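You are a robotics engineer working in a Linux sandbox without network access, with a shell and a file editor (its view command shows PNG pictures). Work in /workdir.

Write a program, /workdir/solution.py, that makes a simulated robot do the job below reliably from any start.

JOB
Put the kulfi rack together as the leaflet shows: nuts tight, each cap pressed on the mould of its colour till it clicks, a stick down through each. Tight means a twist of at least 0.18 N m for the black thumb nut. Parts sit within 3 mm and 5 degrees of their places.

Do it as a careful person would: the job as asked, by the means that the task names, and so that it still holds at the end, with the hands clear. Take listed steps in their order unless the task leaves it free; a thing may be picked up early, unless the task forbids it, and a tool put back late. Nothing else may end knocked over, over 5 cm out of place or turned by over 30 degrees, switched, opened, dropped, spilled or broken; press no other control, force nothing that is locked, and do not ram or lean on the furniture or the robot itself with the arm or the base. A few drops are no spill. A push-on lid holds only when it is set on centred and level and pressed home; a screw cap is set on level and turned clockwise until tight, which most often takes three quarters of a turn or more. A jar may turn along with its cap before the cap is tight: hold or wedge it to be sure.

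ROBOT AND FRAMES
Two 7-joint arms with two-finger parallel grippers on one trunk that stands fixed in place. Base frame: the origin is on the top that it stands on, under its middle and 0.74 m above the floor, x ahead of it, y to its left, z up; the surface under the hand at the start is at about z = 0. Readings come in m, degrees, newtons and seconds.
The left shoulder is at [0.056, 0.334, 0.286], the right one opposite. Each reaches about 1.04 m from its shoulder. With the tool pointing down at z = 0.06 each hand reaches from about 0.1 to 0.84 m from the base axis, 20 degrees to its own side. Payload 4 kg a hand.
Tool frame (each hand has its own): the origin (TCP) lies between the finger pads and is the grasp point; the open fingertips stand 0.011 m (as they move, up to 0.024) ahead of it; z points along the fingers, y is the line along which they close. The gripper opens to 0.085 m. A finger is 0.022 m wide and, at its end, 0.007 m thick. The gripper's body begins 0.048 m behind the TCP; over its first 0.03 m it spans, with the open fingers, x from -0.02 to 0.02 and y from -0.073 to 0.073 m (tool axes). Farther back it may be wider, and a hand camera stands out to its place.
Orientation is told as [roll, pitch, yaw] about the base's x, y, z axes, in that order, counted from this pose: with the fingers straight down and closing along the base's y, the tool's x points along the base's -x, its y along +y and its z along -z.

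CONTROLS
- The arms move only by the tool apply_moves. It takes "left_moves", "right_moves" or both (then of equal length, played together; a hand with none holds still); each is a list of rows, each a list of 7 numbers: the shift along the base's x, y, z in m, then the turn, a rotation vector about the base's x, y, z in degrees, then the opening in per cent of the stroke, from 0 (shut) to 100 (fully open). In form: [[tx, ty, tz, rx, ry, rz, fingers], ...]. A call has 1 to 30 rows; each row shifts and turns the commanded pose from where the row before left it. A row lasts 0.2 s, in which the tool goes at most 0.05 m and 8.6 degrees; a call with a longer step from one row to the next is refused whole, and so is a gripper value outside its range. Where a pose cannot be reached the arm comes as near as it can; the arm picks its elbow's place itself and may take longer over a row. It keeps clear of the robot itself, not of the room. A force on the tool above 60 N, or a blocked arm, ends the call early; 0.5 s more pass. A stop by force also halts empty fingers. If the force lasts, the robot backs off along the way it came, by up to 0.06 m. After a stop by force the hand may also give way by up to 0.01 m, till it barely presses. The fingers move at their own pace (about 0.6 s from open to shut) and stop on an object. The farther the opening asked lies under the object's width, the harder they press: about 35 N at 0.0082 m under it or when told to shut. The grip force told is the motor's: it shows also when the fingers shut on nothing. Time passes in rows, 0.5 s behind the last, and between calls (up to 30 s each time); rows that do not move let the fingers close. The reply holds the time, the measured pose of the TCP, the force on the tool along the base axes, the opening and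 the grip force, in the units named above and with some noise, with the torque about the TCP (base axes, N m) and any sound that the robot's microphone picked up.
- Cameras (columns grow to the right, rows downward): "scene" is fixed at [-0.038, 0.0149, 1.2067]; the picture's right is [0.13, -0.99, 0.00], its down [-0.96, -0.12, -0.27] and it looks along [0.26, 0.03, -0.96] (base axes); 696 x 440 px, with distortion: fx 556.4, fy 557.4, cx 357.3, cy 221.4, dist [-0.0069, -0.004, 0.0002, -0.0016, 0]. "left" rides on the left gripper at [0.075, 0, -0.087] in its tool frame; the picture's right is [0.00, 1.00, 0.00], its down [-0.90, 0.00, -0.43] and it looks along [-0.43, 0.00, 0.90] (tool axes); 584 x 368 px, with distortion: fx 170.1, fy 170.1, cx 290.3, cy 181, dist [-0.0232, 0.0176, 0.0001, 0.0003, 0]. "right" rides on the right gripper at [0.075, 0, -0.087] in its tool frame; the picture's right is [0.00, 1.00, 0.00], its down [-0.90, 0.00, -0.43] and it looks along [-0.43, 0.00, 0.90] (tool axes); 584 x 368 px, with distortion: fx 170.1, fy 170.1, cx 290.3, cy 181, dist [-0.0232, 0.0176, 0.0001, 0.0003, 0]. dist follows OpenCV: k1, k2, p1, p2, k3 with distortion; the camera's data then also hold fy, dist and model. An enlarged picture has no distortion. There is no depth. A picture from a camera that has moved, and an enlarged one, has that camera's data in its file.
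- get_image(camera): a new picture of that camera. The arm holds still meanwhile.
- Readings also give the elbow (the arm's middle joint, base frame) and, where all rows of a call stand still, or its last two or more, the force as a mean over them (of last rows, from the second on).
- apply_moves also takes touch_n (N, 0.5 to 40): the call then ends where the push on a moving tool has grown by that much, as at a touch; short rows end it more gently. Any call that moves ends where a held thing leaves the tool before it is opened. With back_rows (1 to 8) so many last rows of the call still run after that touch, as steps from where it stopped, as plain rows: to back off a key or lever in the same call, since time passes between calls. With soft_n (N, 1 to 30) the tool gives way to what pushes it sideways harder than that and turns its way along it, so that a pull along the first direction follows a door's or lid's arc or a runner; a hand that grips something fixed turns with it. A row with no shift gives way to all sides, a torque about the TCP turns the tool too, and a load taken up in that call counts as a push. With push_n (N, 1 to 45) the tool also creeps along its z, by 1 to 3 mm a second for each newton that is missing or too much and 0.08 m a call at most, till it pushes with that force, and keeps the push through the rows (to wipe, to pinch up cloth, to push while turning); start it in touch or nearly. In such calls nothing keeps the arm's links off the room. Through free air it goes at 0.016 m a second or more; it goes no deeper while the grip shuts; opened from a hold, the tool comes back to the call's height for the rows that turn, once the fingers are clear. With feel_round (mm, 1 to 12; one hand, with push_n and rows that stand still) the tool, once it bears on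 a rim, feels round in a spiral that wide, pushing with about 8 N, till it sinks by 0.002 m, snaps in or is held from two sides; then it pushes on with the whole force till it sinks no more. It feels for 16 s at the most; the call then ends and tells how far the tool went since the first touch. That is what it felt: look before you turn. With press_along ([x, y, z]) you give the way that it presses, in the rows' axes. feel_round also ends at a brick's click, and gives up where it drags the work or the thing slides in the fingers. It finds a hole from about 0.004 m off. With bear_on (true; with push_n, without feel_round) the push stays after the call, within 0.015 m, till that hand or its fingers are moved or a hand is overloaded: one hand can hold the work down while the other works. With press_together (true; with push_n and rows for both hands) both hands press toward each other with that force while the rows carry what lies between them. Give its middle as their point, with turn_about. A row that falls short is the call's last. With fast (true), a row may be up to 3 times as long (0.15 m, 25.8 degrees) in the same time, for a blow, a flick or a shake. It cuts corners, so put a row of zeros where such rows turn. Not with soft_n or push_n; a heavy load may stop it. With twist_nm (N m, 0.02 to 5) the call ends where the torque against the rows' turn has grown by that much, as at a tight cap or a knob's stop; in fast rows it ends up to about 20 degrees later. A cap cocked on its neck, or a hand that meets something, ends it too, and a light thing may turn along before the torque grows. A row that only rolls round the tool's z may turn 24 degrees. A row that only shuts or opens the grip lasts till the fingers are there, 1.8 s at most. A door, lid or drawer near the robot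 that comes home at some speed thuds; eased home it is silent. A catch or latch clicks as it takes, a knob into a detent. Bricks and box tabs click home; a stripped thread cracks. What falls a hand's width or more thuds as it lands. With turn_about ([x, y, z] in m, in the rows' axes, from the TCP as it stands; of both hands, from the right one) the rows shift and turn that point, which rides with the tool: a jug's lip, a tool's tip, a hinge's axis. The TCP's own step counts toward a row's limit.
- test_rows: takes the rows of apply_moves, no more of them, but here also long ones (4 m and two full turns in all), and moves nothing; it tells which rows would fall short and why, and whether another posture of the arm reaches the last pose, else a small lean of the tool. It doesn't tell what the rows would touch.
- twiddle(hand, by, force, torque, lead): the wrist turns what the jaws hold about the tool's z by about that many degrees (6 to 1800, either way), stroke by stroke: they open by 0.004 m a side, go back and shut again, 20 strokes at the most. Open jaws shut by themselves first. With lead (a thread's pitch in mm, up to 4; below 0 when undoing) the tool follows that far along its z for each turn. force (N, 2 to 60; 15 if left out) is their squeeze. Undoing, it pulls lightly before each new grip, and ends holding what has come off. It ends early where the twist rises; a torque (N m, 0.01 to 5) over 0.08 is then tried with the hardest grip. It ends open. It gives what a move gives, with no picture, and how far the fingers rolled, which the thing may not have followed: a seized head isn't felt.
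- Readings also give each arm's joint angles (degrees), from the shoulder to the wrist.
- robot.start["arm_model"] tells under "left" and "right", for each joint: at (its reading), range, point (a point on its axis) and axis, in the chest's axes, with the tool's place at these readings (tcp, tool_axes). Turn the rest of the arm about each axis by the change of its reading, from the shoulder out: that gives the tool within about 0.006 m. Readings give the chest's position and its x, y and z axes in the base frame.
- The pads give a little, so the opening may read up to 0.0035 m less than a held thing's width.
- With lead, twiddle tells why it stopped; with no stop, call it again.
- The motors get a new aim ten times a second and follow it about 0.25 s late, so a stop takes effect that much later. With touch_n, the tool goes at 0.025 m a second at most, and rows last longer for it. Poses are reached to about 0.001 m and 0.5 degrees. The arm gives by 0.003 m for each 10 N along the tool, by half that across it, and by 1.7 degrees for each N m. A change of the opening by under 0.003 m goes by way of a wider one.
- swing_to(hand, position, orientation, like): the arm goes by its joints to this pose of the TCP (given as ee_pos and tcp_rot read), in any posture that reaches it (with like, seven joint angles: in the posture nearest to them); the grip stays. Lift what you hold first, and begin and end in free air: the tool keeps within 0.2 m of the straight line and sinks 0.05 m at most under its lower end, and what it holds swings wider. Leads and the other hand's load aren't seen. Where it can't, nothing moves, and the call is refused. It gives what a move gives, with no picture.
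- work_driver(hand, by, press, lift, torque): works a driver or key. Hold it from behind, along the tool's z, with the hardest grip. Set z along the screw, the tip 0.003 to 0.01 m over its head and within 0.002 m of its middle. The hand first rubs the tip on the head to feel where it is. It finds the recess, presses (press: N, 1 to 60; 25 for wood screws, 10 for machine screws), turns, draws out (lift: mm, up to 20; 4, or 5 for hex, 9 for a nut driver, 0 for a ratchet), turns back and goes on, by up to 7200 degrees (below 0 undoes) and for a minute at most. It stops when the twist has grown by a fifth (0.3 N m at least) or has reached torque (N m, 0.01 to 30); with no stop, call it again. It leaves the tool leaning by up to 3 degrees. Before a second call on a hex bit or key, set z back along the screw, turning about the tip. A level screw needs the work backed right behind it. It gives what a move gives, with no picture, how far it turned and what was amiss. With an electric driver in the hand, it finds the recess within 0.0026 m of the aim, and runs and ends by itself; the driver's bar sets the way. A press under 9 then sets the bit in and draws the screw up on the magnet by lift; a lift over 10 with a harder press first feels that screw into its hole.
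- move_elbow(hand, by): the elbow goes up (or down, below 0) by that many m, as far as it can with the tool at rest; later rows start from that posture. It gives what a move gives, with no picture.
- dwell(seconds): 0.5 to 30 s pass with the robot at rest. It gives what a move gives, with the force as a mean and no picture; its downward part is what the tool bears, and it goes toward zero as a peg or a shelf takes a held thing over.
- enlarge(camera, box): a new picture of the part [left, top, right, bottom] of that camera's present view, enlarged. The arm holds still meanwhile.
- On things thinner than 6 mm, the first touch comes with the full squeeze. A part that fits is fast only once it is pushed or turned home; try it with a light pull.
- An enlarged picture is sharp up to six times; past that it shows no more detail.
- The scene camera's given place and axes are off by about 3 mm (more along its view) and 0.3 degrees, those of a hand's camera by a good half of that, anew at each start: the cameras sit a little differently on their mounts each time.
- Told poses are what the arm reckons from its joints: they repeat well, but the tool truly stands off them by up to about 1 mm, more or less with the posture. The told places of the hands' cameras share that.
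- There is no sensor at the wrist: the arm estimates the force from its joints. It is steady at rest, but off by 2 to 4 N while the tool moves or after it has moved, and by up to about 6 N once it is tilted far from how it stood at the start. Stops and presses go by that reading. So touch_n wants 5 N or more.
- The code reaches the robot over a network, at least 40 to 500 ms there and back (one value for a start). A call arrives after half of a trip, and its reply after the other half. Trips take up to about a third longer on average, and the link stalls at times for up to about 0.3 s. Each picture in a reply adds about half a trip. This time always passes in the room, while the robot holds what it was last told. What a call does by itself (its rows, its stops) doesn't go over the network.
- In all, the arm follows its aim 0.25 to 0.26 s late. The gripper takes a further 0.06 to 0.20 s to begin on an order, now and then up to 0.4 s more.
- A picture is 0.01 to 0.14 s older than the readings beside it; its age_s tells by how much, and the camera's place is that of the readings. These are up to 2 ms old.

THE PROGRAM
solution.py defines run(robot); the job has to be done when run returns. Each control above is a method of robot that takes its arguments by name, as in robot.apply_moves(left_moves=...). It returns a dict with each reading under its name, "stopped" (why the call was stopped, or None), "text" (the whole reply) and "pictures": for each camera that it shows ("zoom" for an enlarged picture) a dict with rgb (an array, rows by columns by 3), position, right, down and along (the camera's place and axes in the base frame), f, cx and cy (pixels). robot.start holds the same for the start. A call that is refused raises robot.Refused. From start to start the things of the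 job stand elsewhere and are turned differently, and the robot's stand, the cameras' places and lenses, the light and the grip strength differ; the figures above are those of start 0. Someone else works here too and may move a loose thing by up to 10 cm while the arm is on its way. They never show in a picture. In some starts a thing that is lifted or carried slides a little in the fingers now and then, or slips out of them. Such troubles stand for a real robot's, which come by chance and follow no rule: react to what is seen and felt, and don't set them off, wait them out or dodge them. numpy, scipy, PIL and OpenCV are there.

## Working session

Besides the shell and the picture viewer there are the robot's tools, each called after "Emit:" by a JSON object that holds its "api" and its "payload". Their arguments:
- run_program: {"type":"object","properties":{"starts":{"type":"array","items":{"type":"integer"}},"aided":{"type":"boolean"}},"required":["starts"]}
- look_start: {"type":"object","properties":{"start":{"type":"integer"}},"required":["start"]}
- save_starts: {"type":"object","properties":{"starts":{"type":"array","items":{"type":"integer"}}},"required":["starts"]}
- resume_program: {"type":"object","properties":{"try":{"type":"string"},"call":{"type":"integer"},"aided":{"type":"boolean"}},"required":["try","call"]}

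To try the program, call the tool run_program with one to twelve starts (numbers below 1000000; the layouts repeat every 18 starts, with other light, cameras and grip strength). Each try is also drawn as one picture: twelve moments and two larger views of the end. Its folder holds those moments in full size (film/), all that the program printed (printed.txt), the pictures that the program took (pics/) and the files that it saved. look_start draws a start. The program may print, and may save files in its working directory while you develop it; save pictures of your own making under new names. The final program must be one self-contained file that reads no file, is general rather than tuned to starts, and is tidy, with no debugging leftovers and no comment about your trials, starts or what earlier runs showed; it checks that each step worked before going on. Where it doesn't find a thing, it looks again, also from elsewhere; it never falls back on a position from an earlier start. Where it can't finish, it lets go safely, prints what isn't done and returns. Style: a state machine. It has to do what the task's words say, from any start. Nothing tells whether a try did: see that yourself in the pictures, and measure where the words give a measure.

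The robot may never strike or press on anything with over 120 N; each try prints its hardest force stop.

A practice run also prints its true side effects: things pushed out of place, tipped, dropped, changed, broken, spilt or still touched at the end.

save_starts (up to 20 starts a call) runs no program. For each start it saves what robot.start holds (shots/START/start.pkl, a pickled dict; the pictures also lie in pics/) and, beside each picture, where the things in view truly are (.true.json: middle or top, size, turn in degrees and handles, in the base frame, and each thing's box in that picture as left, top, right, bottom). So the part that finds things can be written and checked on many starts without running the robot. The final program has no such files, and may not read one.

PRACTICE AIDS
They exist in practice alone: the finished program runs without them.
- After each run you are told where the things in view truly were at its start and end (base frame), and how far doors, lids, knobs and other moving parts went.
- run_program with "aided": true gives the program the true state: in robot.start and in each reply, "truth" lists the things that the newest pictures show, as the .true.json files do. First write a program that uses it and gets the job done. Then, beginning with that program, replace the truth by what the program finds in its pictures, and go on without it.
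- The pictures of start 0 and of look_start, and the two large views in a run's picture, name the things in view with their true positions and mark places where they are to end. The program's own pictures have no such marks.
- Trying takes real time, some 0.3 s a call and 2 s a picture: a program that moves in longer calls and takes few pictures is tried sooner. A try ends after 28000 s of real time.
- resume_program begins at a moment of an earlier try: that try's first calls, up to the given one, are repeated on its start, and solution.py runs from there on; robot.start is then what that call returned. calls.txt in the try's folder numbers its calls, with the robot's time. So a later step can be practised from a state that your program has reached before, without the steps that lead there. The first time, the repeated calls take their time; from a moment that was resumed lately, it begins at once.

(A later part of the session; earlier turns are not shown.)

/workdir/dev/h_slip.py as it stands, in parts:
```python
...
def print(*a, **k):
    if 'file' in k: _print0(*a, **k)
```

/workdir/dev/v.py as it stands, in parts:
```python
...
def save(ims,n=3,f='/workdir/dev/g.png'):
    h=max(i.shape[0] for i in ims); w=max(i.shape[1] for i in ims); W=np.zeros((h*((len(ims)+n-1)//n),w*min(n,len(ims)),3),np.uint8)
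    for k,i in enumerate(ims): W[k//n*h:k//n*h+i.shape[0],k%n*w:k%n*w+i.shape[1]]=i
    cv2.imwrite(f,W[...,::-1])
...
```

View /workdir/runs/047_start102/film.png

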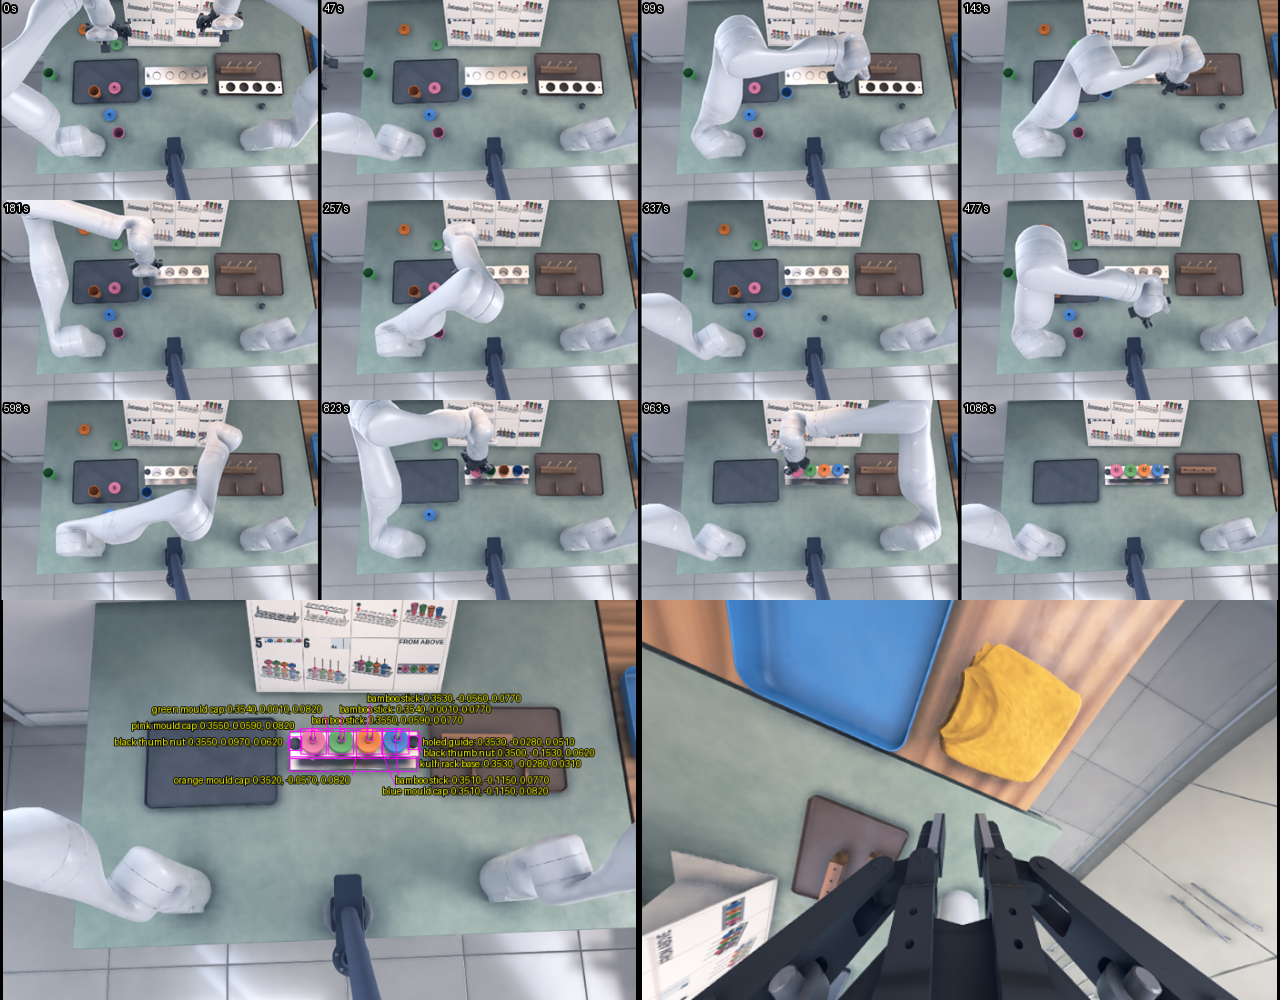

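```bash
cd /workdir && python - <<'E'
from PIL import Image, ImageDraw
import glob
ims=[]
for s in range(96,108):
    fs=sorted(glob.glob(f'runs/047_start{s}/pics/*.png'), key=lambda f:int(f.split('/')[-1].split('_')[0]))
    im=Image.open(fs[-1]).convert('RGB'); im.thumbnail((400,300))
    ImageDraw.Draw(im).text((3,3),f'{s} {fs[-1].split("/")[-1]}',fill='yellow'); ims.append(im)
W=Image.new('RGB',(1600,900))
for i,im in enumerate(ims): W.paste(im,(i%4*400,i//4*300))
W.save('/tmp/last12.png')
E
sed -n 200,520p src/70_job.py; grep -c . runs/047_start102/calls.txt; ls runs/047_start102/film
```

```text
        else:
            match = likelier(fit(part, start, [view], (4, 2.5, 1), (0.5, 30 * part.shape.radius, 0.5), frame=pivot),
                             fit(part, start, [view], (12, 2.5, 14), (1, 25, 1), frame=pivot))
        if match.support > SEEN:
            move.grip = tool.inverse @ match.pose
        part.pose = tool @ move.grip
        return view

    def sight_seat(self):
        """Looks at the held part and at the rack, of which a hand that leans far with a stick sees too little."""
        seat, rack = self.seat, self.table.rack
        close = self.sight_load(self.table.goal(seat).shifted(Z * seat.entry)(np.vstack([ring(28, 0), ring(28, -20)])))
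        if seat.shape is not STICK or self.move.lean > -30:
            self.sight(rack, [close, self.view_of(rack)], "rack")
        return close

    # ------------------------------------------------------------------------------------------- steps

    def prepare(self):
        """Brings both hands to their resting places, and trues their cameras."""
        for arm in sorted(self.arms.values(), key=lambda arm: -abs(arm.pose.p[1])):
            arm.withdraw()
            arm.true_camera()
        return Step.SURVEY

    def survey(self):
        """Looks over the whole table with both hands."""
        if self.effort.surveys == MOST_SURVEYS:
            return Step.FINISH
        stations = STATIONS[self.effort.surveys % 2]
        self.effort.surveys += 1
        views = []
        for arm in sorted(self.arms.values(), key=lambda arm: abs(arm.pose.p[1])):
            sign = SIDES[arm.side]
            poses = [Pose([x, y * sign, 0.25], hand_axes(yaw * sign)) for x, y, yaw in stations]
            views += [arm.view() for _ in self.tour(arm, poses)]
            self.park(arm)
        self.table.review(views)
        return Step.CHOOSE

    def inspect(self):
        """Looks from several sides at a place where a part may have fallen."""
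        part = self.table.doubtful()[0]
        lead = part.leads.pop(0)
        part.looked_at.append(lead)
        stations = {arm: Space(self.table, side, STROKE).viewpoints(lead) for side, arm in self.arms.items()}
        arm = max(stations, key=lambda arm: len(stations[arm]) - norm(arm.pose.p - lead))
        self.make_way_for(arm)
        surroundings = np.vstack([ring(part.shape.radius / MM + 50, z) for z in (0, 60)]) + lead * (1, 1, 0)
        views = [arm.view(surroundings) for _ in self.tour(arm, stations[arm])]
        if views and self.table.examine(part, lead, views) and part.shape not in FASTENINGS:
            for seat in self.table.open_seats(part):
                if sits(part, self.table.goal(seat)):
                    self.tick_off(seat, part)
        return Step.CHOOSE

    def choose(self):
        """Plans the move of a part to the next seat."""
        if not self.seat or self.effort.tries >= MOST_TRIES:
            return Step.FINISH
        if not self.table.rack.found:
            return Step.SURVEY
        if self.table.doubtful():
            return Step.INSPECT
        goal, parts = self.table.goal(self.seat), [part for part in self.table.loose_for(self.seat) if part.found]
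        for winding, part in product((False, True), sorted(parts, key=lambda part: norm(part.pose.p - goal.p))):
            planner = Planner(self.table, part, self.effort.shunned, winding)
            stays = self.table.wants_fastening(self.seat, part)
            move = planner.best_move(part.pose, goal, seating=True) if stays else planner.move_to(goal)
            if move:
                self.move, part.pose = move, move.source
                self.effort.tries += 1
                return Step.REACH
        return Step.SURVEY

    def reach(self):
        """Brings the open fingers down round the part, looking twice on the way."""
        move, arm = self.move, self.arm
        self.make_way_for(arm)
        arm.opening = move.hold.width + OPEN_BY
        self.travel(arm, self.space(arm).above(move.pick))
        if self.table.review([arm.view()], near=move.pick.p):
            return Step.CHOOSE
        self.sight_part()
        arm.approach(move.pick.shifted(Z * (move.hold.bite + 15 * MM)))
        self.sight_part()
        arm.settle(move.pick.shifted(Z * (move.hold.bite + 5 * MM)), MM)
        if not arm.sink(move.pick.p[2], 3 * MM):
            raise Setback(f"the fingers met something over the {self.seat.name}")
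        arm.settle(move.pick, 0.6 * MM)
        if move.part.shape is STICK and move.part.pose.tilt > 60:
            arm.lower(move.pick.p[2] - 4 * MM, MM)  # a lying stick can only be taken with the fingertips on the floor
        return Step.GRASP

    def grasp(self):
        """Closes the fingers and lifts the part, unless it is on its seat already and only wants fastening."""
        move, arm, seat = self.move, self.arm, self.seat
        arm.set_fingers(move.hold.width - FIRM)
        if not arm.holding or abs(arm.reading("width") - move.hold.width) > 3 * MM:
            raise Setback(f"the fingers have missed the {seat.name}")
        move.grip = arm.pose.inverse @ self.hand_for(move.part.pose, move.pick) @ move.grip
        move.grip.p[1] = 0
        if self.table.wants_fastening(seat, move.part):
            return FASTENINGS[seat.shape]
        self.laden, self.effort.turned, self.effort.misses = True, 0, 0
        out = self.table.way_out(move.part)
        if out.any():
            arm.play(arm.rows_along([[arm.pose.shifted(out + Z * MM)]], 4 * MM))
        arm.play(arm.rows_along([[arm.pose.shifted(Z * 12 * MM)], [self.space(arm).above(move.pick.shifted(out))]]))
        return Step.CARRY

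    def carry(self):
        """Brings the part over the place where it is to go."""
        self.check_grip()
        self.travel(self.arm, self.space(self.arm).above(self.target, self.seat.entry))
        self.check_grip()
        return Step.SET_DOWN if self.move.spot else Step.AIM

    def aim(self):
        """Measures the part and its seat with the same camera, from near by."""
        arm, seat = self.arm, self.seat
        if seat.shape in (GUIDE, STICK):
            # The guide hides the base, and a stick's tip shows badly over a cap, so the hand steps aside to look.
            space = self.space(arm)
            asides = [arm.pose.shifted(self.table.rack.pose.R @ Y * by) for by in (-0.09, 0.09, -0.06, 0.06)]
            asides.sort(key=lambda pose: -space.gap(pose))
            self.travel(arm, next((pose for pose in asides if space.route(arm.pose, pose)), arm.pose))
        self.sight_seat()
        if self.finger_room().cost(self.target, seat.shape is NUT) == np.inf:
            raise Setback(f"the hand has no room to put in the {seat.name}")
        if seat.shape in (GUIDE, STICK):
            self.travel(arm, self.space(arm).above(self.target, seat.entry))
        if seat.shape is GUIDE:
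            self.sight_load()
        else:
            arm.approach(self.target.shifted(Z * (seat.entry + 18 * MM)))
            close = self.sight_seat()
            if seat.on:
                self.sight(seat.on.part, [close], seat.on.name, self.table.goal(seat.on))
        return Step.INSERT

    def insert(self):
        """Lowers the part into its seat, feeling round for the opening if it stops short."""
        arm, move, seat, target = self.arm, self.move, self.seat, self.target
        if seat.shape is STICK:
            # One that keeps missing is tried to either side, the ways it can swing in the grip.
            target = target.shifted(np.cross(target.R @ Y, Z) * (0, 0, 4, -4, 7, -7)[self.effort.misses % 6] * MM)
        self.link.heard = ""
        arm.settle(target.shifted(Z * (seat.entry + 3 * MM)), 0.35 * MM if seat.shape in (GUIDE, NUT) else 0.6 * MM)
        self.check_grip()
        home = target.p[2] + THREAD * (seat.shape is NUT)
        allowed = max(2.5 * MM, seat.entry / 5, 5 * MM * (seat.shape is CAP))
        if seat.entry > 0.02:
            arm.lower(home + 6 * MM, 4.5 * MM)
        for spiral in (0,) if seat.shape is STICK else (0, 0, 3):
            if spiral:
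                arm.play([arm.row()] * 2, push_n=8, feel_round=spiral, press_along=[0, 0, -1])
            arm.lower(home - 2.5 * MM, 1.5 * MM)
            if self.clicked or arm.pose.p[2] - home < allowed:
                return FASTENINGS.get(seat.shape, Step.RELEASE)
        self.effort.misses += 1
        if seat.shape is STICK:
            # Its tip stands on the cap, which tells how far it has slid.
            slid = (arm.pose @ move.grip).p[2] - seat.on.part.pose(2 * CAP.middle)[2]
            move.grip = move.grip @ Pose(-Z * max(0, slid))
        raise Setback(f"the {seat.name} does not go down into its seat")

    def screw(self):
        """Starts the nut on its thread and runs it down in a light grip, which slips once the nut is home."""
        arm, effort, nut = self.arm, self.effort, self.move.part
        nut.pose, self.laden = Pose((arm.pose @ self.move.grip).p), False
        arc, home = self.stroke_arc(), self.table.goal(self.seat).p[2]
        if not effort.turned:
            count = int(np.clip(arc - self.stroke_made(), 8, 120) / 8)
            arm.play([arm.row((0, 0, 0, 0, 0, -8))] * count, push_n=5, turn_about=(nut.pose.p - arm.pose.p).tolist())
            effort.turned = 8 * count
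        while effort.turned < 1.1 * 360 * THREAD / PITCH:
            nut.pose = nut.pose.at_height(max(home, nut.pose.p[2] - PITCH * arc / 360))
            self.grip_nut(self.move.hold.width - LIGHT)
            arm.play(arm.rows_screwing(arc), twist_nm=2 * TIGHT)
            effort.turned += max(30, self.stroke_made())
        return Step.TIGHTEN

    def tighten(self):
        """Turns the nut on in the hardest grip until the twist is felt in two strokes running."""
        arm, felt = self.arm, 0
        for _ in range(16):
            self.grip_nut(0)
            felt = felt + 1 if arm.play(arm.rows_screwing(SHORTEST_ARC, 8), twist_nm=TIGHT) else 0
            # The twist is felt only roughly, so the stroke goes on to twice as much, or until the fingers slip.
            arm.play(arm.rows_screwing(SHORTEST_ARC + 10 - self.stroke_made(), 4.5), twist_nm=2 * TIGHT)
            if felt == 2:
                self.turn_back()
                return Step.RELEASE
        self.effort.turned = 0
        raise Setback(f"the {self.seat.name} does not come tight")

    def press(self):
        """Presses the cap on, harder each time, until it clicks."""
        self.effort.presses += 1
        self.laden = False
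        for force in (12, 20, 30):
            self.arm.play([self.arm.row()] * 3, push_n=force, press_along=[0, 0, -1])
            if self.clicked:
                break
        return Step.RELEASE

    def set_down(self):
        """Stands the part on a free spot of the table."""
        self.sight_load()
        self.arm.approach(self.target.shifted(Z * 15 * MM))
        if not self.arm.sink(self.target.p[2] - MM, 5 * MM):
            raise Setback("the spot on the table is not free")
        return Step.RELEASE

    def release(self):
        """Opens the fingers and lifts them clear."""
        arm, move = self.arm, self.move
        move.part.pose, self.laden = arm.pose @ move.grip, False
        arm.set_fingers(move.hold.width + OPEN_BY)
        self.rise(arm)
        if move.spot and move.spot.tilt + move.source.tilt > 10:
            move.part.leads = [move.part.middle]
        return Step.CHOOSE if move.spot else Step.VERIFY

    def verify(self):
        """Checks that the part sits in its place: a cap by its click, and all else by looking."""
        table, seat, part = self.table, self.seat, self.move.part
        if not self.clicked:
            views = [self.arm.view(table.goal(seat)(part.shape.corners))]
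            if seat.shape is not GUIDE:
                self.sight(table.rack, views + [self.view_of(table.rack)], "rack")
            self.sight(part, views, seat.name, table.goal(seat))
            if not sits(part, table.goal(seat)):
                self.effort.turned = 0
                raise Setback(f"the {seat.name} does not sit in its place")
            # A cap that sits right down after three hard presses has clicked unheard.
            if seat.shape is CAP and self.effort.presses < 3:
                raise Setback(f"the {seat.name} has not clicked")
        self.tick_off(seat, part)
        return Step.CHOOSE

    def recover(self):
        """Lifts the hand clear and looks round."""
        if not (self.move and self.seat):
            return Step.SURVEY
        arm, move = self.arm, self.move
        self.effort.shunned += [(arm.side, move.pick), (arm.side, move.place)]
        if self.clicked:
            return Step.RELEASE
        if self.laden:
            move.part.pose = arm.pose @ move.grip
            self.laden = move.part.found = arm.holding
        if not self.laden:
            move.part.leads = [move.part.middle]
            arm.set_fingers(max(move.hold.width, arm.reading("width") * arm.holding) + OPEN_BY)
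        with suppress(Setback):
            self.rise(arm)
        if self.laden:
            self.sight_load()
        self.table.review([arm.view()], near=arm.pose.p, held=move.part if self.laden else None)
        return Step.REDIRECT if self.laden else Step.CHOOSE

    def redirect(self):
        """Plans anew for a part that is still held. One that can stand is put down now and then, to be taken afresh."""
        effort = self.effort
        effort.tries += 1
        again = self.table.rack.found and effort.tries < MOST_TRIES and (effort.tries % 3 or self.seat.shape is STICK)
        planner = Planner(self.table, self.move.part, effort.shunned, winding=True)
        move = planner.redirect(self.move, self.table.goal(self.seat) if again else None)
        if move and effort.tries < MOST_TRIES + 3:
            self.move = move
            return Step.CARRY
        self.put_down_here()
        return Step.SURVEY

    def put_down_here(self):
        """Lowers the held part until it rests on whatever is under it, and lets go."""
        self.arm.lower(0, 3 * MM)
        self.release()

    def finish(self):
        """Puts down what is still held, takes the hands away and tells what is left undone."""
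        with suppress(Exception):
            if self.laden:
                self.put_down_here()
        for arm in self.arms.values():
            with suppress(Exception):
                self.park(arm)
        undone = [seat.name for seat in self.table.seats if not seat.part]
        print("Not done: " + ", ".join(undone) if undone else "The kulfi rack is put together.")
        return Step.DONE


def run(robot):
    Job(robot).run()
620
00_0s.png
01_47s.png
02_99s.png
03_143s.png
04_181s.png
05_257s.png
06_337s.png
07_477s.png
08_598s.png
09_823s.png
10_963s.png
11_1086s.png
```

View /tmp/last12.png

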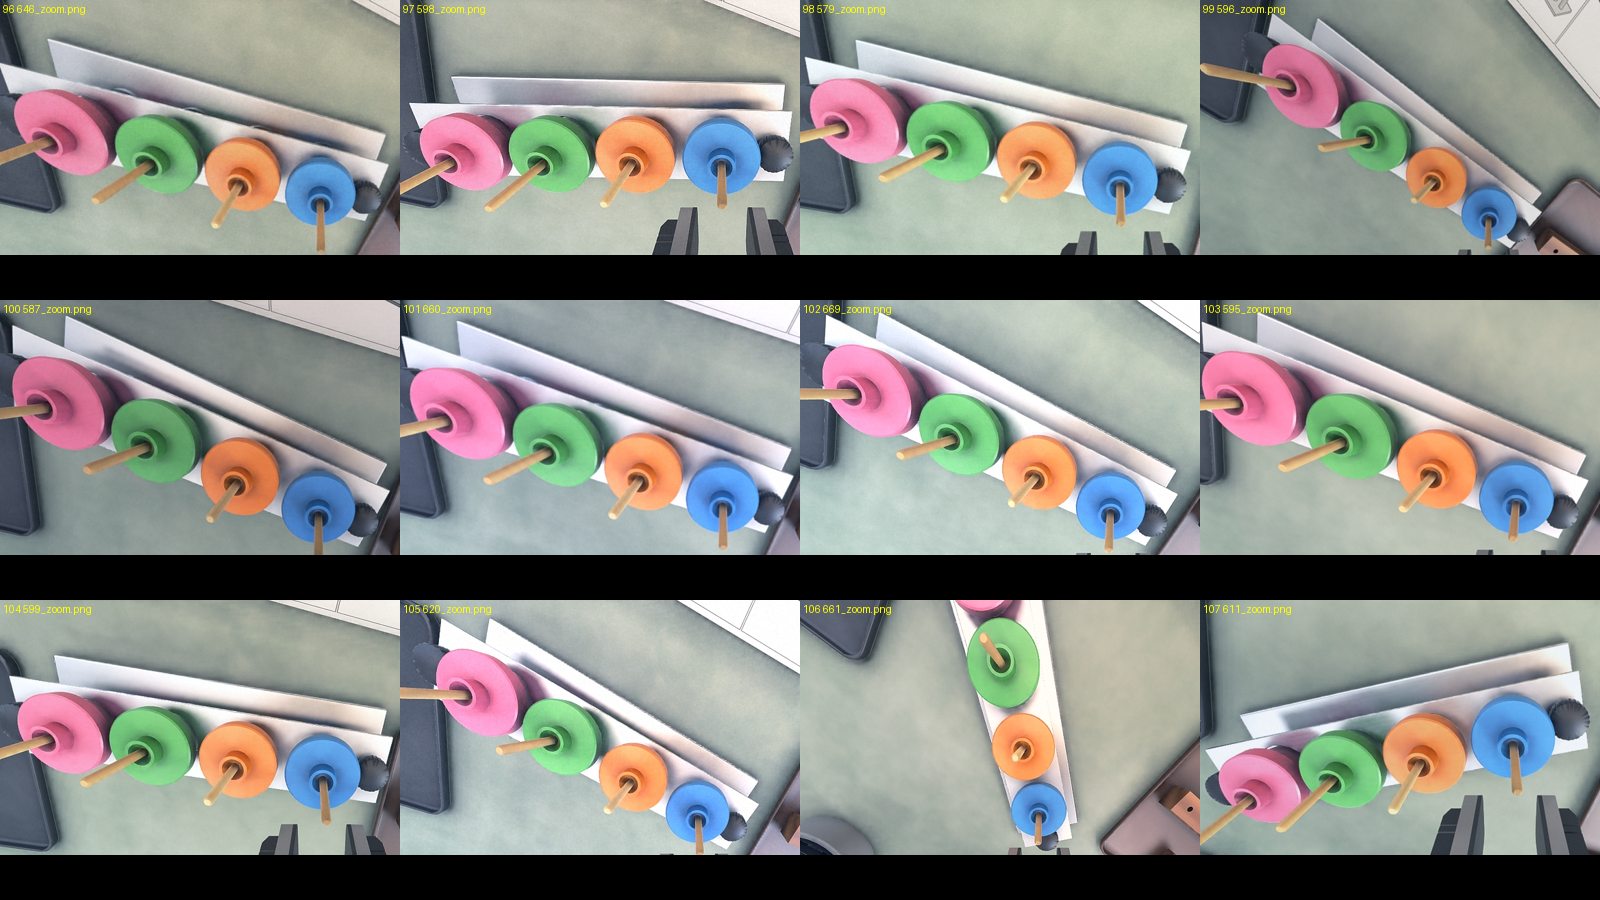

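```bash
cd /workdir && ls runs/047_start102/pics | head -5; cat runs/047_start102/pics/$(ls runs/047_start102/pics | grep json | tail -1); python - <<'E'
from PIL import Image, ImageDraw
import glob, json
fs=sorted(glob.glob('runs/047_start102/pics/*.png'), key=lambda f:int(f.split('/')[-1].split('_')[0]))
print(len(fs))
sel=fs[-60:]
W=Image.new('RGB',(1600,900))
for i,f in enumerate(sel):
    im=Image.open(f).convert('RGB'); im.thumbnail((160,150))
    ImageDraw.Draw(im).text((3,3),f.split("/")[-1][:3],fill='yellow'); W.paste(im,(i%10*160,i//10*150))
W.save('/tmp/s102.png')
E
```

```text
000_left.json
000_left.png
000_right.json
000_right.png
000_scene.json
{"position": [0.4182, -0.0842, 0.2737], "right": [0.4309, -0.9024, 0.003], "down": [-0.8177, -0.389, 0.4242], "along": [-0.3816, -0.1853, -0.9056], "f": 395.2, "cx": 452.4, "cy": 333.7, "age_s": 0.019}168
```

View /tmp/s102.png

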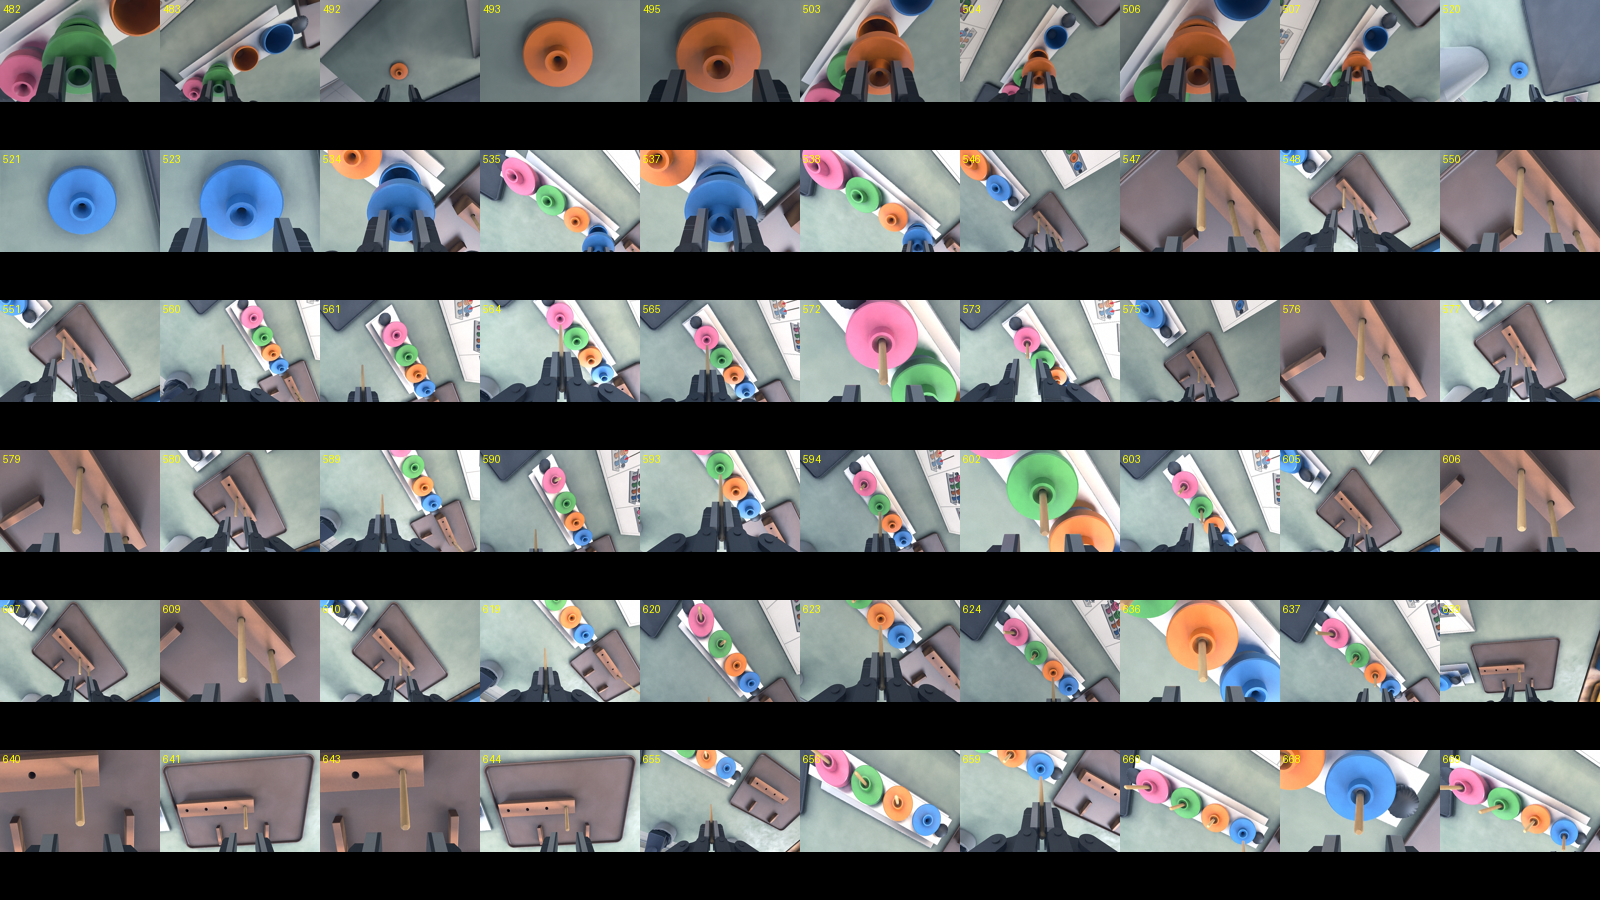

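```bash
cd /workdir && python - <<'E'
from PIL import Image, ImageDraw
import glob, json
fs=sorted(glob.glob('runs/047_start102/pics/*.png'), key=lambda f:int(f.split('/')[-1].split('_')[0]))
sel=fs[15:75]
W=Image.new('RGB',(1600,660))
for i,f in enumerate(sel):
    im=Image.open(f).convert('RGB'); im.thumbnail((160,110))
    ImageDraw.Draw(im).text((3,3),f.split("/")[-1][:3],fill='yellow'); W.paste(im,(i%10*160,i//10*110))
W.save('/tmp/s102b.png')
E
```

```text
(no output)
```

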